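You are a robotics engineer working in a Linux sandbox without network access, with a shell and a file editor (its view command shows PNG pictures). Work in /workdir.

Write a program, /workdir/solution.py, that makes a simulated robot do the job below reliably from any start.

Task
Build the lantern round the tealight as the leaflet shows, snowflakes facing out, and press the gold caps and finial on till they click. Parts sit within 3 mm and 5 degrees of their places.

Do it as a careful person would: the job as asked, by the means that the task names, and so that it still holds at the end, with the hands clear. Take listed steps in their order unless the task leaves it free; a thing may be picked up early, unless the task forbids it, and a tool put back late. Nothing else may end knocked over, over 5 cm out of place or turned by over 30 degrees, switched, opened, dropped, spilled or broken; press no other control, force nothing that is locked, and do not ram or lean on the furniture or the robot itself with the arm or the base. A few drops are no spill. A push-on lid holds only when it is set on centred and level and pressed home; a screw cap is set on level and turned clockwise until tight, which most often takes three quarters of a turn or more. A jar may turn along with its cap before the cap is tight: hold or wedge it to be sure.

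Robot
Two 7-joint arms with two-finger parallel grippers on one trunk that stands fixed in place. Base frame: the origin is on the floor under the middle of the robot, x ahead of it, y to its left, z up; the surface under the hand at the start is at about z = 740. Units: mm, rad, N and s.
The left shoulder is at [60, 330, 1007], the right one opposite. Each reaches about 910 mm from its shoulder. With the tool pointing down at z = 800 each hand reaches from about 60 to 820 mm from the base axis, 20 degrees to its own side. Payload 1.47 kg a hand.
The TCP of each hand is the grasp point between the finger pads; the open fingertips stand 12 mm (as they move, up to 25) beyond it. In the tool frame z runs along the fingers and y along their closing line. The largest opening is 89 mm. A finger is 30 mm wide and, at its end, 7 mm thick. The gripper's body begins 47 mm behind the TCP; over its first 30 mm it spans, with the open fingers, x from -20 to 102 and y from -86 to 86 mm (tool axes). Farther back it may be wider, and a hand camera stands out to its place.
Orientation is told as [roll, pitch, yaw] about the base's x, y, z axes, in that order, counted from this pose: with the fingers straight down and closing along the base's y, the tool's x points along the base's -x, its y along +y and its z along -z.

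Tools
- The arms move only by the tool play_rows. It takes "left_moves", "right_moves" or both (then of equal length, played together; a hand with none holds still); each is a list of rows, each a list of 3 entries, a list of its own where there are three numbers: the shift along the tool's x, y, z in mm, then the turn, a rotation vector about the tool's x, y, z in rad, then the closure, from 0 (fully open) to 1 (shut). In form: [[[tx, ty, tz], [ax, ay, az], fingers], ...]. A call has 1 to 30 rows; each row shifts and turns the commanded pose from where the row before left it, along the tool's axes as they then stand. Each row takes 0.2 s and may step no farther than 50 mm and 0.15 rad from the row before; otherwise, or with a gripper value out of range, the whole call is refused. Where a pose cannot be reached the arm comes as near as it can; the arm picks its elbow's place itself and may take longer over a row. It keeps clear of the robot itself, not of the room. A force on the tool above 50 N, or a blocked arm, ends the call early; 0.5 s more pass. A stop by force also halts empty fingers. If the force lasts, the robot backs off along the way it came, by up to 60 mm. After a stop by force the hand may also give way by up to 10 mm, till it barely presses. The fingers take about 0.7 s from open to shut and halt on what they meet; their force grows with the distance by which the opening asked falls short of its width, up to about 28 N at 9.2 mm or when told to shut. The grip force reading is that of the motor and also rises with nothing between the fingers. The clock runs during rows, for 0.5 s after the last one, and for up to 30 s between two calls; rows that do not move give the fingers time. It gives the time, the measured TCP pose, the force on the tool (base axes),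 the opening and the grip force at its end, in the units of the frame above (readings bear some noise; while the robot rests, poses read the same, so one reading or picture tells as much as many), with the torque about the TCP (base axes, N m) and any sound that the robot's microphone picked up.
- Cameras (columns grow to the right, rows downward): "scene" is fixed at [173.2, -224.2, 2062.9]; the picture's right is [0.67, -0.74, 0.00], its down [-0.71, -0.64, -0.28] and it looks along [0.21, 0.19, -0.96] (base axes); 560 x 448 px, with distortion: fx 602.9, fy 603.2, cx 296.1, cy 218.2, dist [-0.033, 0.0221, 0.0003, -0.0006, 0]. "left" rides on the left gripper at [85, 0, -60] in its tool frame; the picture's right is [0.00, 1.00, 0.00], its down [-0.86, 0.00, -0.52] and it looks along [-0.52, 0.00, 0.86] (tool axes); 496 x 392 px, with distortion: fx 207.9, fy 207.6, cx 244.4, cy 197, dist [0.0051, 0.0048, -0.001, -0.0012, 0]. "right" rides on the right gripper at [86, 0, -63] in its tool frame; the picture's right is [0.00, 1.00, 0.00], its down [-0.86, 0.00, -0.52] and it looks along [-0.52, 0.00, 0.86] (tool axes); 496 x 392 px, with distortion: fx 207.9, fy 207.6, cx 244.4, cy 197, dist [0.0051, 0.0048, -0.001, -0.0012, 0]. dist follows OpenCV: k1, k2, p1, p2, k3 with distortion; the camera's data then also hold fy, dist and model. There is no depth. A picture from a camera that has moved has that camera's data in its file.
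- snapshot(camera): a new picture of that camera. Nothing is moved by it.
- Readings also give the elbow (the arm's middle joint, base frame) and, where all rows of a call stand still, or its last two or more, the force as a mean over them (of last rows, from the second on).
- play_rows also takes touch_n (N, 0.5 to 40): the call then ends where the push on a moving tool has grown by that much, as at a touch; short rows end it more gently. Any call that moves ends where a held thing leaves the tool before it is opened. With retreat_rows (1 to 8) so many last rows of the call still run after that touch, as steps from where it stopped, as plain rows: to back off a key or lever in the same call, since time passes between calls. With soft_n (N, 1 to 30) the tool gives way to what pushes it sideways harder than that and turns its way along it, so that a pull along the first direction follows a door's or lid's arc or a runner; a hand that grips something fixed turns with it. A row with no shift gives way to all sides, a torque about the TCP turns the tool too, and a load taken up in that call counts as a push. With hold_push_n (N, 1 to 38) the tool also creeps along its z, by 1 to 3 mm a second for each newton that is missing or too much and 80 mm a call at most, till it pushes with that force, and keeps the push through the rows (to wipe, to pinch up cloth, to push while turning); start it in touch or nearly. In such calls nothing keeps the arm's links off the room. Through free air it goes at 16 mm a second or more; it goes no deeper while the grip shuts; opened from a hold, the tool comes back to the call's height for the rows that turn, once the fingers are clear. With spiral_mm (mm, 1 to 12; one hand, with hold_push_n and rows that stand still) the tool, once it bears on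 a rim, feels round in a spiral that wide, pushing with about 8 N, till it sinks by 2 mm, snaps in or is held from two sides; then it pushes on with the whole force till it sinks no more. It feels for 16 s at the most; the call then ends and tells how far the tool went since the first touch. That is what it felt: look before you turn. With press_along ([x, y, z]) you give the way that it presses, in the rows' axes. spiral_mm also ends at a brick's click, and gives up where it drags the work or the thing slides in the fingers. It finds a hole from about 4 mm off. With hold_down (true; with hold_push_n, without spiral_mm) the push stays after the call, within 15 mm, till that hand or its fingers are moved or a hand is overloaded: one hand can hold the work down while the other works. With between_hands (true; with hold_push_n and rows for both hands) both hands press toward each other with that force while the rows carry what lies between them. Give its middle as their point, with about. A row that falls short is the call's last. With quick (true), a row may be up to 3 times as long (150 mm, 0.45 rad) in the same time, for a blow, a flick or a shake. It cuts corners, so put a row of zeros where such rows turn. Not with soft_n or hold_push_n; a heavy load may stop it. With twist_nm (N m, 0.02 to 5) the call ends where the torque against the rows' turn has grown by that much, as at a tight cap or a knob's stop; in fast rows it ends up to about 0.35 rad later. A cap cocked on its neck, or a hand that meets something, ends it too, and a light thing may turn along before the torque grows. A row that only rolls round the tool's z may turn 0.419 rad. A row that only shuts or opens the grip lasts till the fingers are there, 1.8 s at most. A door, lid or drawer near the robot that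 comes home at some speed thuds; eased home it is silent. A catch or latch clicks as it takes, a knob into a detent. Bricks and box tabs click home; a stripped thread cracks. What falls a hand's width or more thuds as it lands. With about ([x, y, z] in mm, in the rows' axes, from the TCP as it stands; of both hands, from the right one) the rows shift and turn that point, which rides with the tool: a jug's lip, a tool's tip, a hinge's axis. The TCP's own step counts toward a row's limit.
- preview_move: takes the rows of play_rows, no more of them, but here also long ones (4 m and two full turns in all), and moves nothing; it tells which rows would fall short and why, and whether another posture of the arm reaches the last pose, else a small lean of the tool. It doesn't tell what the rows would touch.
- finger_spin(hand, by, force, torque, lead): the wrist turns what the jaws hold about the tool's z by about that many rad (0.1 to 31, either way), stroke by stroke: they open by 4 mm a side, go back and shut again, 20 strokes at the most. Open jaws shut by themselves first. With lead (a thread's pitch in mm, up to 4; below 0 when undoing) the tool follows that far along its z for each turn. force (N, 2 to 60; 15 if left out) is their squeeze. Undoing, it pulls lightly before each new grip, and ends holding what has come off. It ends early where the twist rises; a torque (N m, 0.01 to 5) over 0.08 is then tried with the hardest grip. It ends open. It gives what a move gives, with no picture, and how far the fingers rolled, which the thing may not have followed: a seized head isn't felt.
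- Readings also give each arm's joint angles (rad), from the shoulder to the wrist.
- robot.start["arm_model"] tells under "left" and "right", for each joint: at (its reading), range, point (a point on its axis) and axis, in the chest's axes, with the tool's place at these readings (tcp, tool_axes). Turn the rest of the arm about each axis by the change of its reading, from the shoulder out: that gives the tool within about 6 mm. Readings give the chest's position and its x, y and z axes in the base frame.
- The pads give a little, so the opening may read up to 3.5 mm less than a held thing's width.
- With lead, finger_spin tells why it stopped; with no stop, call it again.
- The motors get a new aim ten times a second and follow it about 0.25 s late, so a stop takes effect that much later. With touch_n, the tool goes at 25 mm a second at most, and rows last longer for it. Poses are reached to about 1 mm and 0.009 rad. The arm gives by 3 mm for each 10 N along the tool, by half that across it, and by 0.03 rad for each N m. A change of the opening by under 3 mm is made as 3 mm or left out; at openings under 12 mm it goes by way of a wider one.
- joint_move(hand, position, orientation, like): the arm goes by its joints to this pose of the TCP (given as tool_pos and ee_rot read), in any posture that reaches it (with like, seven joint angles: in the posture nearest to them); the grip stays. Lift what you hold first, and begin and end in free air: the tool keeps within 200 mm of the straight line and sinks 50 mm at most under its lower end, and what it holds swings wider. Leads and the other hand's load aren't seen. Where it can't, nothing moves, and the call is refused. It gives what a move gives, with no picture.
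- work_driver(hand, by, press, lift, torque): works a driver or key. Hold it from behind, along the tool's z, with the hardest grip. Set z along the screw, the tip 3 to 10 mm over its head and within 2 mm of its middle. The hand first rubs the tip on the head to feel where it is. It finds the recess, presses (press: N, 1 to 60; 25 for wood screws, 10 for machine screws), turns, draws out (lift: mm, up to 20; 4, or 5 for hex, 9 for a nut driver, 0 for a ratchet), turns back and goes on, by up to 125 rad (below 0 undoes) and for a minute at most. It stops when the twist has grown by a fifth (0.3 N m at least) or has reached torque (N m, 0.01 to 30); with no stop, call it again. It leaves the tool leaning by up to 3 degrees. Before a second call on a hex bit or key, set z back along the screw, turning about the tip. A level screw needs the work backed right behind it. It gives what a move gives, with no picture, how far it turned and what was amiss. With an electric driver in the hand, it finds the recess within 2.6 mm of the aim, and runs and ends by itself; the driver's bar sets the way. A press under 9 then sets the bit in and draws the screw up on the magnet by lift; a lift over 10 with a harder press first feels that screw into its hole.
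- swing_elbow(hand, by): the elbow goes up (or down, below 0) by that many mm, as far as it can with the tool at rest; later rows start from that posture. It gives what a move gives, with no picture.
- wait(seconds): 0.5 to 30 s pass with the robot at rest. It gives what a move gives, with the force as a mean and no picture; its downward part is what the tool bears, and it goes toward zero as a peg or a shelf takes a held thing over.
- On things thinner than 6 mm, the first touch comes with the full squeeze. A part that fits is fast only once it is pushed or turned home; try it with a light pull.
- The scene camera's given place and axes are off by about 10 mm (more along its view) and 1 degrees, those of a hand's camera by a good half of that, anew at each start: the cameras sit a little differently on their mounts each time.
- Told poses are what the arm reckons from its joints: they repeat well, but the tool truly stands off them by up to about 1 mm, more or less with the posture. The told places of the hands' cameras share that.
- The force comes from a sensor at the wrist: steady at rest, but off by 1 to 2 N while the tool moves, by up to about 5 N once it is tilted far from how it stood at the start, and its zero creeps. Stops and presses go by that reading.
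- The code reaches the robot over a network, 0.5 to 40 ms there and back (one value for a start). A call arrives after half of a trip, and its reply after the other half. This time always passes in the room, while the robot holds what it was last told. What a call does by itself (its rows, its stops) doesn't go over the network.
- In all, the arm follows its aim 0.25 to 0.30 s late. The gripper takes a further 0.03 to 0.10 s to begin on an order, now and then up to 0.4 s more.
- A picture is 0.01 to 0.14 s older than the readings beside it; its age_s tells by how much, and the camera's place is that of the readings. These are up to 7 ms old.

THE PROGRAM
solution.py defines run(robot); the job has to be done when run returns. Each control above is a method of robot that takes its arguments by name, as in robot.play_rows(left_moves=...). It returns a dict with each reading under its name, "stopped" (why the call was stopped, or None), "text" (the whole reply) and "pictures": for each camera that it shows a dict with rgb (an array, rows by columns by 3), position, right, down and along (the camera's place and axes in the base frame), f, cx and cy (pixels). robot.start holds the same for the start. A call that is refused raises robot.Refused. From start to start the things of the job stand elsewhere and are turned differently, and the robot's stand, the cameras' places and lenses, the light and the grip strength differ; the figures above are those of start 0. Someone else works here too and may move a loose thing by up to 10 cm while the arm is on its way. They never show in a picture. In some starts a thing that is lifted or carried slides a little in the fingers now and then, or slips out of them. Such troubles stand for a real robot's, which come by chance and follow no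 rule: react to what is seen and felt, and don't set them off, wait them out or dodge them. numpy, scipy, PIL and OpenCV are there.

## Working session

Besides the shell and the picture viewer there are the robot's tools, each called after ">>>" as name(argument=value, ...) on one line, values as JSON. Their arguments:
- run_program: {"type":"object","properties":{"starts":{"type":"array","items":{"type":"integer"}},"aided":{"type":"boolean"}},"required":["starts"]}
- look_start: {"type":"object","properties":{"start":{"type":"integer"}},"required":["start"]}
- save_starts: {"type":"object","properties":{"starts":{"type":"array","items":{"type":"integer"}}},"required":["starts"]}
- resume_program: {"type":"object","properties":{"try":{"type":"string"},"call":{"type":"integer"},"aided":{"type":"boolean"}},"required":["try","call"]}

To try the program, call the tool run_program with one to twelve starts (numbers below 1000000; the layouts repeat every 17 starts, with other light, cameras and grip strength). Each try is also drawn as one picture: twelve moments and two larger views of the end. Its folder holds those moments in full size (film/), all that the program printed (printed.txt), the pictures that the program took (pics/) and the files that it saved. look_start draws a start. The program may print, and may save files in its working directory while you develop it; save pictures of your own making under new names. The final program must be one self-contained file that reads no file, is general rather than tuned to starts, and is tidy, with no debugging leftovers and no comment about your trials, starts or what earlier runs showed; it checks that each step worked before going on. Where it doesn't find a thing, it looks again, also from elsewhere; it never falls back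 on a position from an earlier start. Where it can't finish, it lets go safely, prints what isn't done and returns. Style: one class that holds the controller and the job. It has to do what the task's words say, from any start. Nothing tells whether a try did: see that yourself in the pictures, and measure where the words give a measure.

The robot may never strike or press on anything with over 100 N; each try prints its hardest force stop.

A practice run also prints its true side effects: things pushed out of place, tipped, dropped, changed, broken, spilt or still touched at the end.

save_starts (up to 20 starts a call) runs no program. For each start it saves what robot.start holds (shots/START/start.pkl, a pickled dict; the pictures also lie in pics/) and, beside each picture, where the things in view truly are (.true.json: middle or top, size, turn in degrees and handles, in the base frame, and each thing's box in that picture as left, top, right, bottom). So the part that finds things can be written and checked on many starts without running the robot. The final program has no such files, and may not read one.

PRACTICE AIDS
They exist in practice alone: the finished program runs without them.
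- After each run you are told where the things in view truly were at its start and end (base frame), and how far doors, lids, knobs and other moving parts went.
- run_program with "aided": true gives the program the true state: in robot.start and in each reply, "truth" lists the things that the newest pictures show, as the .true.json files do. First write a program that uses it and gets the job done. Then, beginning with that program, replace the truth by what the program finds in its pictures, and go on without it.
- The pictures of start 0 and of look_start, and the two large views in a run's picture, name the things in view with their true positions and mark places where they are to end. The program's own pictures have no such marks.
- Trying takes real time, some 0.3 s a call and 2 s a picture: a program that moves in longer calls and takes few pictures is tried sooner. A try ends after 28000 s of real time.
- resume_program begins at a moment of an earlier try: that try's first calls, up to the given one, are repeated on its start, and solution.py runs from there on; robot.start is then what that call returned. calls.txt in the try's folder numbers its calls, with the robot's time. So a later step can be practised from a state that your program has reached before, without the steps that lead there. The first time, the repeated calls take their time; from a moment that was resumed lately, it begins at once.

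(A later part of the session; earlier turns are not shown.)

```bash
cd /workdir; ls; wc -l src/*.py; cat src/00_head.py src/10_geometry.py src/30_arm.py
```

```text
dev
mont.py
pics
runs
shots
solution.py
src
start0
tab.py
   35 src/00_head.py
  127 src/10_geometry.py
   98 src/30_arm.py
  168 src/40_shapes.py
  225 src/50_vision.py
  221 src/60_control.py
   72 src/70_seeing.py
  219 src/75_finding.py
  119 src/80_planning.py
  278 src/85_skills.py
    3 src/99_run.py
 1565 total
"""Builds the snowflake lantern round its tealight with two arms.

Lengths are in mm, angles in rad and forces in N. A pose is a 4 x 4 matrix, and
so is a box: its columns are its three half edges and its middle.
"""
from contextlib import suppress
from itertools import product
from types import SimpleNamespace as Record

import cv2
import numpy as np
from numpy.linalg import inv, norm
from scipy.ndimage import gaussian_filter, gaussian_filter1d
from scipy.sparse.csgraph import dijkstra
from scipy.spatial import ConvexHull
from scipy.spatial.transform import Rotation

TABLE_HEIGHT = 740.0
MAT_THICKNESS = 8.0
MAT_HALF = (170.0, 340.0)
LEAFLET_LEAN = 0.52
WIDEST = 88.8                               # opening of a gripper
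SPARE = 14.0                                # how much wider than a part the fingers come in
BACK = 50.0                                 # how far they come in along a straight line
LIFT = 30.0                                 # how far a part is first lifted straight up
HOVER = 14.0                                # how far over its entry a part is looked at
CELL = 2.5                                  # grid of the colour maps
HIDDEN, OTHER, BLUE, WOOD, GOLD, GREEN, GREY, LIGHT = range(8)
EYE = np.eye(4)
DOWN = np.diag([-1.0, 1.0, -1.0, 1.0])      # the tool at roll, pitch and yaw of zero


class Trouble(Exception):
    """A step did not work out."""


# ---------------------------------------------------------------- geometry

def pose(place=(0, 0, 0), turn=(0, 0, 0)):
    """Poses from places and rotation vectors."""
    place, turn = np.broadcast_arrays(np.asarray(place, float), np.asarray(turn, float))
    result = np.tile(EYE, place.shape[:-1] + (1, 1))
    turns = Rotation.from_rotvec(turn.reshape(-1, 3).copy()).as_matrix()
    result[..., :3, :3] = turns.reshape(place.shape + (3,))
    result[..., :3, 3] = place
    return result


def up(height):
    return pose(np.multiply.outer(height, (0, 0, 1)))


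def yawed(angle):
    return pose(turn=np.multiply.outer(angle, (0, 0, 1)))


def pitched(angle):
    return pose(turn=np.multiply.outer(angle, (0, 1, 0)))


def round_about(count):
    """That many even turns about z."""
    return yawed(np.arange(count) * 2 * np.pi / count)


def turn_of(frame):
    """The rotation vectors of poses."""
    turns = Rotation.from_matrix(frame[..., :3, :3].reshape(-1, 3, 3))
    return turns.as_rotvec().reshape(frame.shape[:-2] + (3,))


def apply(frame, points):
    return points @ frame[:3, :3].T + frame[:3, 3]


def unit(vectors):
    return vectors / np.maximum(norm(vectors, axis=-1, keepdims=True), 1e-9)


def apart(first, second):
    """Distance and angle between poses."""
    step = inv(first) @ second
    return norm(step[..., :3, 3], axis=-1), norm(turn_of(step), axis=-1)


def between(first, second, count):
    """Poses in that many even steps from the first (left out) to the second."""
    step = inv(first) @ second
    shares = np.arange(1, count + 1)[:, None] / count
    return first @ pose(shares * step[:3, 3], shares * turn_of(step))


def box(x, y, z, margin=0.0):
    """A box from its span along each axis; a lone number is half a span about zero."""
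    spans = np.array([(-s, s) if np.isscalar(s) else sorted(s) for s in (x, y, z)], float)
    result = np.diag([*((spans[:, 1] - spans[:, 0]) / 2 + margin), 1.0])
    result[:3, 3] = spans.mean(1)
    return result


def grown(boxes, margin):
    result = np.array(boxes, float)
    result[..., :3, :3] *= 1 + margin / norm(result[..., :3, :3], axis=-2, keepdims=True)
    return result


def beam(start, end, half):
    """Boxes of square section between points."""
    along = (end - start) / 2
    side = unit(np.cross(along, (0.31, 0.93, 0.2)))
    result = np.tile(EYE, along.shape[:-1] + (1, 1))
    columns = half * side, half * unit(np.cross(along, side)), along, start + along
    result[..., :3, :] = np.stack(columns, -1)
    return result


def box_gaps(first, second):
    """Gaps between pairs of boxes along their best separating axes."""
    a, b = first[:, :3, :3].swapaxes(1, 2), second[:, :3, :3].swapaxes(1, 2)
    crossed = np.cross(a[:, :, None], b[:, None]).reshape(-1, 9, 3)
    axes = np.concatenate([a, b, crossed], 1)
    usable = norm(axes, axis=2) > 1e-6
    axes = unit(axes)
    gaps = (abs(axes @ (first - second)[:, :3, 3:])[..., 0]
            - abs(axes @ first[:, :3, :3]).sum(2) - abs(axes @ second[:, :3, :3]).sum(2))
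    return np.where(usable, gaps, -np.inf).max(1)


def clearance(moving, fixed, enough=15.0):
    """For each set of moving boxes, its least gap to the fixed ones (or to a set of its own)."""
    result = np.full(len(moving), float(enough))
    fixed = np.broadcast_to(fixed, (len(moving),) + fixed.shape[-3:])
    for at in range(0, len(moving), 200):
        a, b = moving[at:at + 200], fixed[at:at + 200]
        extent = abs(a[:, :, None, :3, :3]).sum(-1) + abs(b[:, None, :, :3, :3]).sum(-1)
        rough = (abs(a[:, :, None, :3, 3] - b[:, None, :, :3, 3]) - extent).max(-1)
        n, i, j = np.nonzero(rough < enough)
        np.minimum.at(result, at + n, box_gaps(a[n, i], b[n, j]))
    return result


def within(points, boxes):
    """Which points lie in any of the boxes."""
    return np.any([(abs(apply(inv(block), points)) < 1).all(-1) for block in boxes], 0)


def box_planes(boxes):
    """The outward face planes of boxes."""
    rows = inv(boxes)[:, :3]
    planes = np.concatenate([rows, -rows], 1) - (0, 0, 0, 1)
    return planes / norm(planes[..., :3], axis=-1, keepdims=True)


def blocked(points, eye, solids):
    """Which points lie in or behind any convex solid (given by its planes), seen from the eye."""
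    near = solids[..., :3] @ points.T + solids[..., 3:] + 0.15
    far = (solids[..., :3] @ eye + solids[..., 3])[..., None] + 0.15
    crossing = near / np.where(abs(near - far) < 1e-9, 1e-9, near - far)
    enter = np.where(near > 0, np.where(far > 0, 2, crossing), 0).max(1)
    leave = np.where((near <= 0) & (far > 0), crossing, 1).min(1)
    return (enter < leave).any(0)


# ---------------------------------------------------------------- arm and gripper

def fingertip(opening):
    """How far the fingertips stand beyond the TCP; they swing on links 55 mm long."""
    return np.sqrt(55.0 ** 2 - (opening / 2 - 8.9) ** 2) - 30.0


def finger_boxes(opening):
    tip, half = fingertip(opening), opening / 2
    knuckle_y = np.interp(opening, (0, 18, 38, WIDEST), (52, 60, 68, 86))
    knuckle_z = np.interp(opening, (0, 18, 38, WIDEST), (-40, -42, -48, -68))
    boxes = [box(8, knuckle_y, (-80, knuckle_z + 10), 2)]
    for side in (-1, 1):
        pad = side * half, side * (half + 7)
        boxes += [box(15, pad, (tip - 39, tip - 2)),
                  box(13, pad, (tip - 39, tip)),
                  box(11, (side * half, side * (half + 13)), (tip - 40, tip - 10)),
                  box(15, (side * half, side * (half + 19)), (-50, tip - 36)),
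                  box(8, (side * half, side * (knuckle_y + half + 19) / 2),
                      (-60, (knuckle_z + tip - 20) / 2))]
    return np.array(boxes)


def hand_boxes(opening):
    """Fingers, body, camera and wrist in the tool frame, the larger pieces with a margin."""
    body = [box((-27, 33), 55, (-80, -47), 3), box((-33, 35), 55, (-120, -80), 3),
            box((-39, 38), 55, (-165, -120), 5), box((-59, -30), 19, (-123, -79), 5),
            box((68, 113), 22, (-103, -55), 7), box((30, 105), 16, (-135, -85), 7),
            box(45, 45, (-295, -165), 8)]
    return np.concatenate([finger_boxes(opening), body])


def make_arm(model, start):
    """An arm's joints as twists in the base frame."""
    chest = pose(start["chest position"])
    chest[:3, :3] = np.transpose(start["chest axes"])
    points = apply(chest, np.array(model["point"], float))
    axes = unit(np.array(model["axis"], float) @ chest[:3, :3].T)
    twists = np.zeros((7, 4, 4))
    twists[:, :3, :3] = np.cross(axes[:, None], -np.eye(3))
    twists[:, :3, 3] = np.cross(points, axes)
    tool = pose(model["tcp"], Rotation.from_matrix(np.transpose(model["tool_axes"])).as_rotvec())
    low, high = np.transpose(model["range"])
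    return Record(at=np.array(model["at"]), points=points, axes=axes, twists=twists,
                  tool=chest @ tool, low=low, high=high)


def forward(arm, joints):
    """Tool poses, and the joints' points and axes, for rows of joint angles."""
    angle = (joints - arm.at)[..., None, None]
    frames = EYE + np.sin(angle) * arm.twists + (1 - np.cos(angle)) * (arm.twists @ arm.twists)
    for i in range(1, 7):
        frames[:, i] = frames[:, i - 1] @ frames[:, i]
    points = (frames[..., :3, :3] @ arm.points[..., None])[..., 0] + frames[..., :3, 3]
    axes = (frames[..., :3, :3] @ arm.axes[..., None])[..., 0]
    return frames[:, 6] @ arm.tool, points, axes


def postures(arm, tools):
    """Joint angles with the elbow on top for tool poses, and how awkward each posture is."""
    bent = np.array([[0.0, 0.1, 0.0, 1.5, 0.0, 1.3, 0.0]])
    joints = np.repeat(bent, len(tools), 0)
    wrist = tools[:, :3, 3] - 247 * tools[:, :3, 2] - arm.points[0]
    seed = forward(arm, bent)[0][0, :3, 3] - arm.points[0]
    bearing = np.arctan2(wrist[:, 1], wrist[:, 0]) - np.arctan2(seed[1], seed[0])
    joints[:, 0] = np.angle(np.exp(1j * bearing)) * arm.axes[0, 2]
    free, low = [0, 1, 3, 4, 5], np.maximum(arm.low + 0.1, (-9, -9, -9, 0.46, -9, -9, -9))
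    missed = np.full(len(tools), np.inf)
    busy = np.flatnonzero(norm(wrist, axis=1) < 740)
    for _ in range(30):
        now, points, axes = forward(arm, joints[busy])
        goal, along = tools[busy], now[:, None, :3, 2]
        error = np.c_[(goal - now)[:, :3, 3], 250 * (goal - now)[:, :3, 2]]
        slope = np.concatenate([np.cross(axes, now[:, None, :3, 3] - points),
                                250 * np.cross(axes, along)], 2)[:, free]
        missed[busy] = norm(error, axis=1)
        normal = slope @ slope.swapaxes(1, 2) + np.eye(5) * (4 + 20 * missed[busy, None, None])
        step = np.linalg.solve(normal, slope @ error[..., None])[..., 0]
        joints[busy[:, None], free] += np.clip(step, -0.5, 0.5)
        joints = np.clip(joints, low, arm.high - 0.1)
        busy = busy[missed[busy] > 0.02]
    rest = inv(forward(arm, joints)[0]) @ tools
    joints[:, 6] = np.arctan2(rest[:, 1, 0], rest[:, 0, 0]) * (arm.axes[6] @ arm.tool[:3, 2])
    strain = (np.maximum(0, 0.9 - joints[:, 3]) * 5 + np.maximum(0, 0.7 - joints[:, 5]) * 4
              + np.maximum(0, abs(joints[:, 6]) - 2.0) * 2
              + np.maximum(0, abs(joints[:, 4]) - 1.2) + np.maximum(0, joints[:, 3] - 2.6) * 4)
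    fine = (missed < 0.3) & (joints[:, 5] > 0.25) & (abs(joints[:, 6]) < arm.high[6] - 0.35)
    return joints, np.where(fine, strain, np.inf)


def arm_boxes(arm, joints, carried):
    """Boxes of the links and of what the wrist carries, for rows of joint angles."""
    tools, points, _ = forward(arm, joints)
    elbow, wrist = points[:, 3], points[:, 5]
    links = [beam(points[:, 1], elbow, 65), beam(elbow, wrist + 45 * unit(wrist - elbow), 58)]
    return np.concatenate([tools[:, None] @ carried, np.stack(links, 1)], 1)
```

```bash
cd /workdir; cat src/40_shapes.py; cat /tmp/p1.txt | tail -80
```

```text
# ---------------------------------------------------------------- the parts

def lathe(profile, sides=24, at=(0, 0)):
    """Corners of a round solid, or with four sides a square one, from (half width, z) pairs."""
    angles = (np.arange(sides) + 0.5) * 2 * np.pi / sides
    ring = np.c_[np.cos(angles), np.sin(angles)] / np.cos(np.pi / sides) ** (1 if sides == 4 else 0.7)
    return np.array([(*(half * spoke + at), z) for half, z in profile for spoke in ring])


def corners(block):
    return apply(block, np.array(list(product((-1.0, 1.0), repeat=3))))


def make_shape(solids, marks=(), spacing=4.0):
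    """Points along the edges of convex solids, and along loops drawn on faces that look up."""
    edges, planes = [], []
    for points in solids:
        hull = ConvexHull(points)
        planes.append(np.unique(hull.equations.round(5), axis=0))
        for face, (ends, neighbours) in enumerate(zip(hull.simplices, hull.neighbors)):
            for corner, other in enumerate(neighbours):
                normals = hull.equations[[face, other], :3]
                if face < other and normals[0] @ normals[1] < 0.9999:
                    edges.append((*points[np.delete(ends, corner)], normals))
    for loop in marks:
        edges += [(a, b, np.array([(0, 0, 1.0), (0, 0, -1.0)]))
                  for a, b in zip(loop, np.roll(loop, 1, 0))]
    samples = []
    for a, b, normals in edges:
        count = max(1, round(norm(b - a) / spacing))
        samples += [(a + (b - a) * (i + 0.5) / count, unit(b - a), *normals) for i in range(count)]
    samples = np.array(samples)
    return Record(points=samples[:, 0], along=samples[:, 1], normals=samples[:, 2:], planes=planes,
                  crease=(samples[:, 2] * samples[:, 3]).sum(1) < 0.75)


def make_grasps(width, spots, tilts, depths, sideways=(0,), flips=(0,), extra=0.0, frame=EYE):
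    """Tool poses in a part's frame that pinch a spot along y (the part's, or that of a frame in it).

    The tool leans by a tilt (degrees) from straight down; the spot lies a depth behind the
    fingertips and so far sideways on the pads.
    """
    grasps = []
    for spot, tilt, depth, side, flip in product(spots, tilts, depths, sideways, flips):
        tool = (frame @ pose(spot) @ pitched(np.radians(tilt)) @ DOWN
                @ yawed(flip * np.pi) @ pose((-side, 0, depth - fingertip(width))))
        cost = extra + abs(tilt) / 30 + abs(side) / 8 + abs(spot[0]) / 30 + (max(depths) - depth) / 4
        grasps.append(Record(tool=tool, width=width, cost=cost))
    return grasps


def probes(colours, inside, outside=(), turns=1):
    """Points that show one of the colours if a part is there, and points that should not."""
    result = []
    for points, weight in ((inside, 1.0), (outside, -0.8)):
        points = [apply(turn, np.array(point, float)) for point in points for turn in round_about(turns)]
        result += [(colours, point, weight / len(points)) for point in points]
    return result


def lying(middle, height, tilt=90, headings=12):
    """Poses of a part on its side, with a point of its axis that high over the origin."""
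    return up(height) @ round_about(headings) @ pitched(np.radians(tilt)) @ up(-middle)


def both(*sizes):
    return [sign * size for size in sizes for sign in (1, -1)]


def make_kinds():
    """The kit. A part's frame has its origin in the middle of its foot and z up.

    entry: how far above its seat a part first meets what guides it; play: how far it may
    be off to the side there.
    """
    rods = list(product((46, -46), repeat=2))
    rib = np.vstack([lathe([(3.75, 0), (3.75, 92)], 4, (5.25, 5.25)), lathe([(3, 100)], 4, (6, 6))])
    face, beside = (list(product((-32, 0, 32), y, (24, 48, 80))) for y in ([0], [-14, 14]))
    mat = Record(name="mat", shape=make_shape([corners(box(*MAT_HALF, (0, MAT_THICKNESS)))], [], 15),
                 boxes=[box(*MAT_HALF, (0, MAT_THICKNESS))])
    base = Record(
        name="base", symmetry=round_about(4), rests=round_about(36)[:9],
        probes=probes([WOOD], [(54, 54, 16), (54, 0, 16), (34, 0, 16), (8, 8, 16)],
                      [(72, y, 16) for y in (-45, 0, 45)], 4),
        shape=make_shape([lathe([(61.5, 0), (61.5, 16)], 4)],
                         [lathe([(20, 22)]), lathe([(24, 22)])], 6),
        rods=make_shape([lathe([(2.5, 16), (2.5, 128), (1.3, 132)], 4, at) for at in rods], [], 4),
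        boxes=[box(62, 62, (0, 16)), box(24, 24, (16, 22))]
        + [pose((x, y, 0)) @ box(2.5, 2.5, (16, 132)) for x, y in rods])
    tealight = Record(
        name="tealight", symmetry=round_about(24), entry=6, play=0.9, seen=0.5, rests=EYE[None],
        probes=probes([LIGHT], [(13, 0, 16)], [(29, 0, 16)], 8) + probes([GOLD, WOOD], [(0, 0, 24)]),
        shape=make_shape([lathe([(18.75, 0), (18.75, 17.5)])]),
        boxes=[box(19, 19, (0, 17.5)), box(4, 4, (17.5, 34))],
        grasps=make_grasps(37.5, [(0, 0, 13)], [0] + both(8, 16), [4.5, 3], [0] + both(6)))
    post = Record(
        name="post", symmetry=round_about(4), entry=116, play=1.5, seen=0.65, rests=round_about(12)[:3],
        probes=probes([GREY], [(5, 5, z) for z in (16, 48, 80)], [(20, 0, z) for z in (16, 48, 80)], 4),
        shape=make_shape([apply(turn, rib) for turn in round_about(4)] + [corners(box(4.5, 4.5, (0, 100)))],
                         [lathe([(2.9, 100)], 4)], 4),
        boxes=[box(9, 9, (0, 100))], stand=box(2.5, 2.5, (0, 20)),
        grasps=make_grasps(18, [(0, 0, 86)], [0] + both(15, 30, 45), [14])
        + make_grasps(18, [(0, 0, 80)], both(60, 75, 90), [12, 6]))
    panel = Record(
        name="panel", symmetry=EYE[None], entry=100, play=1.5, seen=0.6, rests=round_about(36)[:18],
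        probes=probes([GREEN, GREY], face, beside) + probes([GREEN], face, beside),
        shape=make_shape([corners(box(40, 1, (0, 100)))], [], 5),
        boxes=[box(40, 1, (0, 100))], stand=box(30, 9.5, (0, 15)), face=np.array(face, float),
        grasps=make_grasps(2, [(x, 0, 88) for x in [0] + both(14, 28)],
                           [0] + both(12, 24, 36, 48, 60, 75), [12], flips=(0, 1))
        + make_grasps(2, [(x, 0, 12) for x in both(25)], both(100, 135), [12], flips=(0, 1)))
    frame = Record(
        name="crown frame", symmetry=round_about(4), entry=16, play=1.8, seen=0.65, rests=up(6) @ round_about(36)[:9],
        probes=probes([WOOD], [(52, y, 6) for y in (-30, 0, 30)] + [(54, 54, 6), (39, 0, 6)],
                      [(20, 20, 6), (20, 0, 6), (68, 40, 6), (68, -40, 6)], 4),
        shape=make_shape([lathe([(59, 0), (59, 6)], 4)],
                         [lathe([(33, 6)], 4)] + [lathe([(3.3, 6)], 4, at) for at in rods], 6),
        boxes=list(round_about(4) @ box(59, (33, 59), (0, 6))),
        grasps=make_grasps(26, [(0, 46, 3)], [0] + both(10), [2.2], flips=(0, 1)))
    cap = Record(
        name="cap", symmetry=round_about(24), entry=10, play=2, seen=0.6,
        rests=[EYE, up(16) @ pitched(np.pi), *lying(8, 8)],
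        probes=probes([GOLD], [(3, 0, 4)], [(22, 0, 4)], 8),
        shape=make_shape([lathe([(8, 0), (8, 10), (5.4, 16)])], [lathe([(3.7, 0)], 12)], 2.5),
        boxes=[box(8, 8, (0, 16))],
        grasps=make_grasps(16, [(0, 0, 8)], [0] + both(15, 30, 45, 60, 75, 90, 105, 120, 150) + [180],
                           [5.5, 4], [0] + both(5, 10))
        + make_grasps(16, [(0, 0, 0)], [0], [5.5, 3, 1.5], [0] + both(6, 11), flips=(0, 1), extra=2,
                      frame=up(8) @ pose(turn=(np.pi / 2, 0, 0))))
    roof = Record(
        name="roof", symmetry=round_about(4), entry=6, play=2, seen=0.55, rests=round_about(24)[:6],
        probes=probes([GREEN], [(31, 31, 8), (25, 0, 16), (5, 0, 40)],
                      [(46, 20, 8), (46, -20, 8), (32, 0, 40)], 4),
        shape=make_shape([lathe([(37, 6), (37, 8.5), (12, 30)], 4), lathe([(11, 30), (11, 46)]),
                          lathe([(30.5, 0), (32.5, 6)], 4)]),
        boxes=[box(37, 37, (0, 12)), box(28, 28, (12, 20)), box(18, 18, (20, 28)),
               box(11, 11, (28, 46)), box(2.5, 2.5, (46, 53))],
        grasps=make_grasps(22, [(0, 0, 39)], [0] + both(10, 20), [7, 4.5], [0] + both(6)))
    finial = Record(
        name="finial", symmetry=round_about(24), entry=7, play=1.5, seen=0.5,
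        rests=[EYE, *lying(11, 9.9), *lying(11, 9.5, 108)],
        shape=make_shape([lathe([(9.3, 0), (9.9, 7), (9, 15), (1.5, 28)])], [], 2.5),
        boxes=[box(10, 10, (0, 16)), box(6, 6, (16, 28))],
        grasps=make_grasps(20, [(0, 0, 9)], [0] + both(15, 30, 60, 70, 80, 90, 100, 110), [7, 5],
                           [0] + both(5, 9)))
    kinds = mat, base, tealight, post, panel, frame, cap, roof, finial
    for kind in kinds:
        kind.boxes = np.array(kind.boxes)
        kind.middle = (kind.shape.points.min(0) + kind.shape.points.max(0)) / 2
    for kind in kinds[2:]:
        kind.tools = np.array([grasp.tool for grasp in kind.grasps])
        kind.costs = np.array([grasp.cost for grasp in kind.grasps])
        kind.widths = np.array([grasp.width for grasp in kind.grasps])
    return kinds


MAT, BASE, TEALIGHT, POST, PANEL, FRAME, CAP, ROOF, FINIAL = make_kinds()

# The leaflet's steps: a kind of part and its seats in the base's frame.
STEPS = [(TEALIGHT, [up(16)]),
         (POST, round_about(4) @ pose((46, 46, 16))),
         (PANEL, round_about(4) @ pose((0, 46, 16))),
         (FRAME, [up(116)]),
         (CAP, round_about(4) @ pose((46, 46, 122))),
         (ROOF, [up(116)]),
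         (FINIAL, [up(162)])]

0 teaL2 posL0 posL1 posL0 posL0 panL0 panL0 panL0 panL0 croR1 capR4 capR4 capR27* setdown capL27* setdown capL26* setdown capL26* setdown capL26* setdown capL26* setdown capL26* setdown capL26* setdown FAILED t424 cpu88
1 teaR2 posR1 posR1 posR0 posR0 panR20* handover handover panR3 [no panel can be taken hold of] FAILED t213 cpu29
2 teaL2 posL1 posR1 posR0 posR0 panR0 panR0 panL1 panL0 croR1 capR3 capR4 capR4 capR26* setdown capR26* setdown capR26* setdown capR26* setdown capR26* setdown capR26* setdown capR26* setdown capR26* setdown FAILED t432 cpu81
3 teaL2 posL0 posR1 posR0 posR0 panR0 panR0 panL1 panL0 croR1 capR3 capR3 capL4 [no clear way for the left arm] capL4 [no clear way for the left arm] capL4 [no clear way for the left arm] capL4 [no clear way for the left arm] capL4 [no clear way for the left arm] capL4 [no clear way for the left arm] capL4 [no clear way for the left arm] capL4 [no clear way for the left arm] capL4 [no clear way for the left arm] capL4 [no clear way for the left arm] capL4 [no clear way for the left arm] capL4 [no clear way for the left arm] capL4 [no clear way for the left arm] capL4 [no clear way for the left arm] capL4 [no clear way for the left arm] capL4 [no clear way for the left arm] FAILED t317 cpu119
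4 teaR2 posR0 posR0 posR0 posR0 panR0 panR1 panL2 panL1 croR1 capR2 capR3 capR3 capR5 rooR0 [no finial can be taken hold of] FAILED t355 cpu119
5 teaL1 posL0 posR1 posR0 posR0 panR0 panL1 panL0 panL0 croR1 capL3 [no clear way for the left arm] FAILED t277 cpu25
6 teaL2 posL1 posR1 posR0 posR0 panR0 panL1 panL1 panL0 croR1 capR2 capR3 capR3 capL27* setdown capL26* setdown capL26* setdown capL26* setdown capL26* setdown capL26* setdown capL26* setdown capL26* setdown FAILED t434 cpu84
/tmp/built.py:846: UserWarning: Gimbal lock detected. Setting third angle to zero since it is not possible to uniquely determine all angles.
  if not self.move(hand, path + [goal]):
/tmp/built.py:1450: UserWarning: Gimbal lock detected. Setting third angle to zero since it is not possible to uniquely determine all angles.
  self.move(hand, [up(2) @ mouth, mouth], 6)
/tmp/built.py:1436: UserWarning: Gimbal lock detected. Setting third angle to zero since it is not possible to uniquely determine all angles.
  return self.move(hand, [up(-depth) @ hand.aim], stride, touch_n=push)
/tmp/built.py:757: UserWarning: Gimbal lock detected. Setting third angle to zero since it is not possible to uniquely determine all angles.
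  self.move(hand, [hand.aim] * 2)
/tmp/built.py:1318: UserWarning: Gimbal lock detected. Setting third angle to zero since it is not possible to uniquely determine all angles.
  self.move(hand, [hand.aim @ up(-8), hand.aim @ up(-BACK)], 15)
7 teaR2 posR1 posR1 posR0 posR0 panL4 panR1 panL2 panL1 croR1 capR4 capR2 capR3 capR4 rooR0 finL8 t388 cpu39
```

```bash
cd /workdir; cat src/60_control.py src/70_seeing.py src/80_planning.py
```

```text
class LanternBuilder:
    """The controller and the job."""

    def __init__(self, robot):
        self.robot = robot
        self.state = robot.start
        self.hands = [self.make_hand(name) for name in ("left", "right")]
        self.parts = []
        self.base = None
        self.mat = None
        self.last_seen = None
        self.clicks = 0
        self.pairs = None
        self.holders = np.zeros((0, 4, 4))
        self.furnish([box((250, 1000), 700, (TABLE_HEIGHT, TABLE_HEIGHT + 160))])

    def furnish(self, boxes, height=TABLE_HEIGHT):
        """Sets what the arms keep clear of: the table, the robot's stand and these boxes."""
        stand = [pose(hand.arm.points[0]) @ box(90, 90, (-400, -100)) for hand in self.hands]
        self.furniture = np.array([box((150, 1300), 900, (height - 60, height))] + stand + boxes)

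    def make_hand(self, name):
        hand = Record(name=name, arm=make_arm(self.state["arm_model"][name], self.state),
                      part=None, hold=None, width=None)
        hand.aim = self.tool(hand)
        hand.closure = max(0.0, 1 - self.reading(hand, "grip_width") / WIDEST)
        picture = self.state["pictures"][name]
        camera = pose(picture["position"])
        camera[:3, :3] = Rotation.from_matrix(
            np.transpose([picture[axis] for axis in ("right", "down", "along")])).as_matrix()
        hand.camera = link(inv(camera) @ hand.aim, 8.0, 0.015)
        return hand

    # ------------------------------------------------------------ readings and surroundings

    def reading(self, hand, name):
        return np.array(self.state[f"{hand.name}_{name}"], float)

    def tool(self, hand):
        turn = Rotation.from_euler("xyz", self.reading(hand, "ee_rot")).as_rotvec()
        return pose(self.reading(hand, "tool_pos"), turn) @ DOWN

    def other(self, hand):
        return self.hands[hand is self.hands[0]]

    def carried(self, hand, load=True):
        """Boxes of a hand and of what it holds, in its tool frame."""
        boxes = hand_boxes(float(self.reading(hand, "grip_width")))
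        if hand.part and load:
            boxes = np.concatenate([boxes, hand.hold @ hand.part.kind.boxes])
        return boxes

    def body(self, hand, load=True):
        """Boxes of an arm as it stands."""
        joints = self.reading(hand, "joint angles")[None]
        return arm_boxes(hand.arm, joints, self.carried(hand, load))[0]

    def things(self, without=(), furniture=True):
        """Boxes of the furniture and of the parts that no hand holds."""
        left_out = [id(part) for part in (*without, *(hand.part for hand in self.hands))]
        boxes = [part.pose @ part.kind.boxes for part in self.parts if id(part) not in left_out]
        return np.concatenate([self.furniture[:len(self.furniture) * furniture], self.holders] + boxes)

    # ------------------------------------------------------------ moving

    def move(self, hand, path, stride=45.0, **guard):
        """Goes through poses along straight lines; tells whether nothing stopped it.

        Rows are relative, so the hand's aim is kept in step with what the readings tell.
        """
        poses = [hand.aim]
        for goal in path:
            distance, angle = apart(poses[-1], goal)
            poses += list(between(poses[-1], goal, int(max(distance / stride, angle / 0.145)) + 1))
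        steps = inv(poses[:-1]) @ poses[1:]
        rows = [[step[:3, 3].tolist(), turn_of(step).tolist(), hand.closure] for step in steps]
        for at in range(0, len(rows), 30):
            self.state = self.robot.play_rows(**{f"{hand.name}_moves": rows[at:at + 30]}, **guard)
            self.clicks += "snap" in str(self.state.get("heard"))
            if self.state["stopped"]:
                hand.aim = self.tool(hand)
                if "as was asked" in self.state["stopped"]:
                    line = np.concatenate([between(a, b, 12) for a, b in zip(poses, poses[1:])])
                    hand.aim = line[apart(hand.aim, line)[0].argmin()]
                self.check_grip(hand)
                return False
        hand.aim, miss = path[-1], inv(path[-1]) @ self.tool(hand)
        if norm(miss[:3, 3]) < 6 and norm(self.reading(hand, "wrist_force")) < 6:
            trust = min(0.9, 0.45 + norm(steps[:, :3, 3], axis=1).sum() / 200)
            hand.aim = hand.aim @ pose(trust * miss[:3, 3], trust * turn_of(miss))
        self.check_grip(hand)
        return True

    def check_grip(self, hand):
        """Raises Trouble if a part has left the fingers."""
        part = hand.part
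        if part and self.reading(hand, "grip_width") < max(0.5 * hand.width, 0.7):
            self.lose(part)
            raise Trouble(f"the {part.kind.name} slipped out of the fingers")

    def set_fingers(self, hand, opening):
        hand.closure = float(np.clip(1 - opening / WIDEST, 0, 1))
        self.move(hand, [hand.aim] * 2)
        return float(self.reading(hand, "grip_width"))

    def settle(self, hand, goal, point=np.zeros(3), within=0.45):
        """Aims at a pose again till a point of the tool reads where that pose has it."""
        for _ in range(4):
            error = apply(goal, point) - apply(self.tool(hand), point)
            if norm(error * (1, 1, 0.4)) < within:
                break
            self.move(hand, [goal])

    def leg(self, hand, first, second, fixed):
        """Tool poses along a straight line in joint space, if that keeps clear of things."""
        carried = self.carried(hand)
        count = int(abs(second - first) @ (700, 600, 500, 600, 300, 350, 130) / 14) + 2
        joints = np.linspace(first, second, count)
        boxes = arm_boxes(hand.arm, joints, carried)
        gaps = clearance(boxes, fixed)
        tools = forward(hand.arm, joints)[0]
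        distance, angle = apart(tools[:-1], tools[1:])
        way = np.r_[0, np.cumsum(np.maximum(distance, angle * 300))]
        needed = np.minimum(gaps[0] + 0.1 * way, gaps[-1] + 0.1 * (way[-1] - way)) - 1.0
        if (gaps < np.minimum(needed, 12)).any():
            return None
        marks = np.linspace(0, way[-1], int(way[-1] / 41) + 2)[1:]
        shares = np.interp(marks, way, np.linspace(0, 1, count))[:, None]
        return list(forward(hand.arm, first + shares * (second - first))[0])

    def way_out(self, hand, tool, fixed):
        """Tool poses along a straight line from a narrow place to free air."""
        steps, ways = np.arange(0, 150, 12), []
        for line in (up(steps) @ tool, tool @ up(-steps)):
            gaps = clearance(line[:, None] @ self.carried(hand), fixed)
            line = line[:(gaps > 10).argmax() + 1]
            if (gaps[len(line) - 1] > 10 and gaps[:len(line)].min() > min(gaps[0] - 1, 3)
                    and np.isfinite(postures(hand.arm, line[-1:])[1][0])):
                ways.append(list(line))
        return min(ways, key=len, default=[tool])

    def route(self, hand, goal):
        """Tool poses from here to the goal, by way of higher and nearer ones where needed."""
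        fixed = np.concatenate([self.things(), grown(self.body(self.other(hand)), 10)])
        shoulder = hand.arm.points[0]
        leaving, arriving = self.way_out(hand, hand.aim, fixed), self.way_out(hand, goal, fixed)[::-1]
        stops = [leaving[-1], arriving[0]]
        for end in stops[:2]:
            inward = unit((shoulder - end[:3, 3]) * (1, 1, 0))
            stops += [pose(inward * nearer + (0, 0, higher)) @ end for higher, nearer in
                      ((35, 0), (70, 0), (130, 0), (40, 25), (90, 40), (170, 70), (230, 140))]
            stops += [end @ up(-70), up(60) @ end @ up(-90)]
        stops += [pose((380, y * np.sign(shoulder[1]), 1100)) @ yawed(yaw) @ DOWN
                  for y in (100, 350) for yaw in (np.pi - 1.5, np.pi, np.pi + 1.5)]
        joints, strain = postures(hand.arm, np.array(stops))
        now = self.reading(hand, "joint angles")
        if not np.isfinite(strain[1]):
            raise Trouble(f"a pose is out of the {hand.name} arm's reach")
        if apart(forward(hand.arm, joints[:1])[0][0], stops[0])[0] > 1:
            joints[0] = now
        joints[0, 6] += 2 * np.pi * np.round((now[6] - joints[0, 6]) / (2 * np.pi))
        gaps = clearance(arm_boxes(hand.arm, joints, self.carried(hand)), fixed)
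        joints = joints[(np.arange(len(stops)) < 2) | (np.isfinite(strain) & (gaps > 8))]
        lengths = norm((joints[:, None] - joints) * (6, 6, 4, 5, 3, 3, 2), axis=2) + 0.6
        legs = {}
        while True:
            before = dijkstra(lengths, indices=0, return_predecessors=True)[1]
            if before[1] < 0:
                raise Trouble(f"no clear way for the {hand.name} arm")
            path, at = [], 1
            while at:
                pair = before[at], at
                if pair not in legs:
                    legs[pair] = self.leg(hand, joints[pair[0]], joints[at], fixed)
                if legs[pair] is None:
                    lengths[pair] = np.inf
                    break
                path, at = legs[pair] + legs[pair][-1:] + path, pair[0]
            else:
                return leaving[1:] + path[:-1] + arriving

    def travel(self, hand, goal):
        """Goes to a pose through free air."""
        for _ in range(3):
            self.raise_elbow(hand)
            try:
                path = self.route(hand, goal)
            except Trouble:
                if not self.park(self.other(hand)):
                    raise
                path = self.route(hand, goal)
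            if not self.move(hand, path + [goal]):
                raise Trouble(f"the {hand.name} arm was stopped: {self.state['stopped']}")
            distance, angle = apart(self.tool(hand), goal)
            if distance < 6 and angle < 0.04:
                return
            hand.aim = self.tool(hand)
        raise Trouble(f"the {hand.name} arm does not get to its pose")

    def raise_elbow(self, hand):
        """Brings the elbow back on top, as the planned postures have it."""
        joints = postures(hand.arm, hand.aim[None])[0]
        sunk = forward(hand.arm, joints)[1][0, 3, 2] - self.reading(hand, "elbow")[2]
        if sunk > 12 and clearance(self.body(hand)[None], self.things())[0] > 10:
            self.state = self.robot.swing_elbow(hand=hand.name, by=float(sunk) + 20)

    def park(self, hand):
        """Takes an empty hand out of the way; tells whether it had to move."""
        rest = pose((290, 440 * np.sign(hand.arm.points[0, 1]), 1090)) @ yawed(np.pi) @ DOWN
        if hand.part or apart(hand.aim, rest)[0] < 10:
            return False
        self.move(hand, self.route(hand, rest))
        return True

    def make_room(self, hand, tools):
        """Parks the other hand if it is near where this one is going to work."""
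        boxes = arm_boxes(hand.arm, postures(hand.arm, np.array(tools))[0], self.carried(hand))
        if clearance(boxes, self.body(self.other(hand)), 40).min() < 35:
            self.park(self.other(hand))

    # ------------------------------------------------------------ seeing

    def look(self, hand):
        """Takes a picture with a hand's camera."""
        picture = self.robot.snapshot(camera=hand.name)["pictures"][hand.name]
        tool, opening = self.tool(hand), float(self.reading(hand, "grip_width"))
        near = np.concatenate([grown(finger_boxes(opening), 1.5), [box((-27, 35), 55, (-120, -46))]])
        return Record(
            image=(picture["rgb"] / np.float32(255)) ** np.float32(2.2), hand=hand, opening=opening,
            focal=np.array([picture["f"], picture.get("fy", picture["f"])]),
            centre=np.array([picture["cx"], picture["cy"]]), distortion=picture.get("dist", [0] * 5),
            bodies=np.concatenate([tool @ near, self.body(self.other(hand), load=False)]),
            tool=tool, colours=None)

    def sight(self, view, shape, chain, without=()):
        """A shape to be fitted in a view, with all that may hide it."""
        loads = [self.tool(hand) @ hand.hold @ hand.part.kind.boxes for hand in self.hands
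                 if hand.part and hand.part.kind.shape is not shape]
        covers = np.concatenate([view.bodies, self.things(without, furniture=False)] + loads)
        return Record(view=view, shape=shape, chain=chain, covers=chained(world_chain(view)) @ covers)

    def viewpoints(self, hand, target, distances, pitches=(-0.3, 0.0, 0.25, 0.5)):
        """Tool poses from which a hand's camera faces a point, with their joints and costs."""
        turns = np.array([yawed(yaw) @ pose(turn=(roll, 0, 0)) @ pitched(pitch) @ DOWN
                          for yaw in np.arange(16) * np.pi / 8
                          for pitch in pitches for roll in (0, -0.35, 0.35)])
        aims = apply(inv(hand.camera.pose), np.outer(distances, (0, -0.2, 0.98)))
        tools = (pose(target) @ turns[:, None] @ pose(-aims)).reshape(-1, 4, 4)
        joints, strain = postures(hand.arm, tools)
        tools, joints, strain = (values[strain < 4] for values in (tools, joints, strain))
        gaps = clearance(arm_boxes(hand.arm, joints, self.carried(hand)), self.things(), 30)
        return tools[gaps > 25], joints[gaps > 25], strain[gaps > 25]

    def survey(self, hand, shift=0):
        """Pictures of a hand's half of the table from high up."""
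        side, views = np.sign(hand.arm.points[0, 1]), []
        self.park(self.other(hand))
        for x, y, turn in ((440, 90, -1), (600, 250, -1), (600, 150, 1), (450, 370, 1)):
            goal = pose((x - shift, (y + shift) * side, 1085)) @ yawed(-turn * side * np.pi / 2) @ DOWN
            with suppress(Trouble):
                self.travel(hand, goal)
                views.append(self.look(hand))
        return views

    def circle(self, hand, target, distances, count):
        """Pictures of a point with the hand turned as differently as its arm allows."""
        tools, joints, strain = self.viewpoints(hand, target, distances)
        if len(tools) < count:
            return []
        cost = 0.15 * strain + norm(tools[:, :3, 3] - target, axis=1) / 400
        chosen = [cost.argmin()]
        while len(chosen) < count:
            novelty = np.min([apart(tools[i], tools)[1] for i in chosen], 0)
            chosen.append((cost - np.minimum(novelty, 1.3)).argmin())
        chosen.sort(key=lambda i: -joints[i, 6] * np.sign(self.reading(hand, "joint angles")[6]))
        self.make_room(hand, tools[chosen])
        views = []
        for i in chosen:
            with suppress(Trouble):
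                self.travel(hand, tools[i])
                views.append(self.look(hand))
        return views

    def refine(self, part, views, shift, turn, reaches=(6, 4, 3, 2, 2)):
        """Fits a part that no hand holds to the views; returns the sights."""
        middle = pose(apply(part.pose, part.kind.middle))
        chain = [link(middle, shift, turn), link(inv(middle) @ part.pose)]
        sights = [self.sight(view, part.kind.shape, world_chain(view, 0.5 * (len(views) > 1)) + chain, [part])
                  for view in views]
        fit(sights, reaches)
        part.pose = chained(chain)
        return sights

    # ------------------------------------------------------------ choosing grasps

    def rate(self, hand, part, tools, placed, width, rise):
        """Costs of tool poses on a placed part, for coming along the fingers and for carrying it upright."""
        fixed, cost = self.things([part]), np.zeros(len(tools))
        closed, opened = hand_boxes(width + 3), hand_boxes(min(width + SPARE, WIDEST))
        near = clearance(tools[:, None] @ opened, fixed, 8)
        live = np.flatnonzero(near > 1.1)
        for boxes, lift, back in ([(closed, lift, 0) for lift in np.arange(0, rise + 1, 15)]
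                                  + [(opened, 0, back) for back in np.linspace(0, BACK, 5)[1:]]):
            moved = (up(lift) @ tools[live] @ up(-back))[:, None] @ boxes
            near[live] = np.minimum(near[live], clearance(moved, fixed, 8))
            own = clearance(moved, (up(lift) @ placed[live])[:, None] @ part.kind.boxes, 2)
            live = live[(near[live] > 1.1) & (own > 0.5)]
        for lift, back in ((0, 0), (rise, 0), (0, BACK)):
            joints, strain = postures(hand.arm, up(lift) @ tools[live] @ up(-back))
            cost[live] += strain / 2 + abs(joints - self.reading(hand, "joint angles")).sum(1) / 40
            live = live[np.isfinite(strain)]
        result = np.full(len(tools), np.inf)
        result[live] = cost[live] + (8 - near[live]) / 5
        return result

    def rate_grasps(self, hand, part, places, rise):
        """Costs of each of a part's grasps at each of these poses of it."""
        kind = part.kind
        cost = np.zeros((len(kind.tools), len(places)))
        for width in np.unique(kind.widths):
            tools = places @ kind.tools[kind.widths == width, None]
            placed = np.broadcast_to(places, tools.shape).reshape(-1, 4, 4)
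            cost[kind.widths == width] = self.rate(
                hand, part, tools.reshape(-1, 4, 4), placed, width, rise).reshape(-1, len(places))
        return cost

    def best_goal(self, hand, goals, rise):
        """Which of these poses the held part is best brought to; None if to none of them."""
        cost = self.rate(hand, hand.part, goals @ inv(hand.hold), goals, hand.width, rise)
        return cost.argmin() if np.isfinite(cost).any() else None

    def free_spots(self, part):
        """Free places on the mat that both arms reach well, the best first."""
        spots = apply(self.mat.pose, np.array(list(product(
            np.arange(-130, 131, 20), np.arange(-300, 301, 20), [MAT_THICKNESS]))))
        room = clearance((pose(spots) @ box(1, 1, (1, 60)))[:, None], self.things([part], furniture=False), 90)
        cost, chosen = norm(spots[:, :2] - (430, 0), axis=1) / 5 - room, []
        for _ in range(3):
            chosen.append(spots[cost.argmin()])
            cost[norm(spots - chosen[-1], axis=1) < 70] = np.inf
        return pose(chosen)

    def fit_together(self, kind, hold, width):
        """Which grasps leave room for a hand that has the part in this hold."""
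        other = np.concatenate([inv(hold) @ up(-back) @ hand_boxes(min(width + SPARE, WIDEST)) for back in (0, 25)])
        return np.all([clearance((kind.tools @ up(-back))[:, None] @ hand_boxes(kind.widths[0] + SPARE), other, 5) > 3
                       for back in (0, 25)], 0) & (kind.widths == kind.widths[0])

    def onward(self, part, seat, detours):
        """For each hand and grasp, the cost of getting a part from there to its seat."""
        kind = part.kind
        goals = self.base.pose @ seat @ kind.symmetry
        cost = np.array([self.rate_grasps(hand, part, goals, kind.entry + HOVER).min(1) for hand in self.hands])
        if detours and kind is PANEL:
            if self.pairs is None:
                self.pairs = np.array([self.fit_together(kind, inv(tool), width)
                                       for tool, width in zip(kind.tools, kind.widths)])
            for _ in range(2):
                passed = np.where(self.pairs, (cost + kind.costs)[::-1, None], np.inf).min(2)
                cost = np.minimum(cost, 6 + passed)
        elif detours:
            upright = self.free_spots(part)[0] @ round_about(24)[::3] @ kind.rests[0]
            staged = np.array([self.rate_grasps(hand, part, upright, LIFT).min(1) for hand in self.hands])
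            cost = np.minimum(cost, np.minimum(8 + staged, 22))
        return cost + kind.costs

    def choose(self, parts, seat):
        """The best hand, part and grasp for a seat."""
        kind, options = parts[0].kind, []
        for hand, part in product(self.hands, parts):
            places = part.pose @ kind.symmetry
            if kind is PANEL:
                places = part.pose @ yawed([0, 0.04, -0.04])
            cost = self.rate_grasps(hand, part, places, LIFT) + (kind is PANEL) * 3 * (np.arange(len(places)) > 0)
            for tool in part.tried:
                distance, angle = apart(tool, places @ kind.tools[:, None])
                cost += 6 * np.exp(-distance / 10 - angle / 0.5)
            options.append((hand, part, places, cost))
        for detours in (False, True):
            onward, choices = self.onward(parts[0], seat, detours), []
            for hand, part, places, cost in options:
                cost = cost + onward[int(hand is self.hands[1]), :, None]
                grasp, place = np.unravel_index(cost.argmin(), cost.shape)
                choices.append(Record(cost=cost[grasp, place], hand=hand, part=part, pose=places[place],
                                      hold=inv(kind.tools[grasp]), width=kind.widths[grasp]))
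            choice = min(choices, key=lambda choice: choice.cost)
            if choice.cost < (np.inf if detours else 14):
                self.log("choice", kind.name, choice.hand.name, choice.cost, choice.pose[:3, 3], "z", (choice.pose @ inv(choice.hold))[:3, 2], "detour" * detours)
                return choice
        raise Trouble(f"no {kind.name} can be taken hold of")

    def meeting(self, giver, hold):
        """A pose of the held part in mid air at which the other hand can take it in that hold."""
        taker = self.other(giver)
        fingers = [inv(giver.hold)[:3, 2], inv(hold)[:3, 2]][::1 if giver is self.hands[0] else -1]
        above, left = -unit(fingers[0] + fingers[1]), unit(fingers[1] - fingers[0])
        level = pose(turn=Rotation.from_matrix([np.cross(left, above), left, above]).as_rotvec())
        places = np.array([pose((x, y, z)) @ yawed(yaw) @ pitched(pitch) @ pose(turn=(roll, 0, 0))
                           for x, y, z, yaw, pitch, roll in product(
                               (380, 480), (-80, 80), (960, 1040), (-1, -0.5, 0, 0.5, 1), (-1, -0.5, 0), (-0.4, 0, 0.4))])
        places = places @ level @ pose(-giver.part.kind.middle)
        cost, bodies = 0, []
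        for hand, held in ((giver, giver.hold), (taker, hold)):
            cost += postures(hand.arm, places @ inv(held) @ up(-BACK))[1]
            joints, strain = postures(hand.arm, places @ inv(held))
            bodies.append(arm_boxes(hand.arm, joints, self.carried(hand)))
            cost += strain + abs(joints - self.reading(hand, "joint angles")).sum(1) / 10
            cost += np.where(clearance(bodies[-1], self.things(), 30) > 25, 0, np.inf)
        for first, second in (bodies, bodies[::-1]):
            cost += np.where(clearance(first[:, -2:], second, 40) > 35, 0, np.inf)
        return places[cost.argmin()] if np.isfinite(cost).any() else None
```

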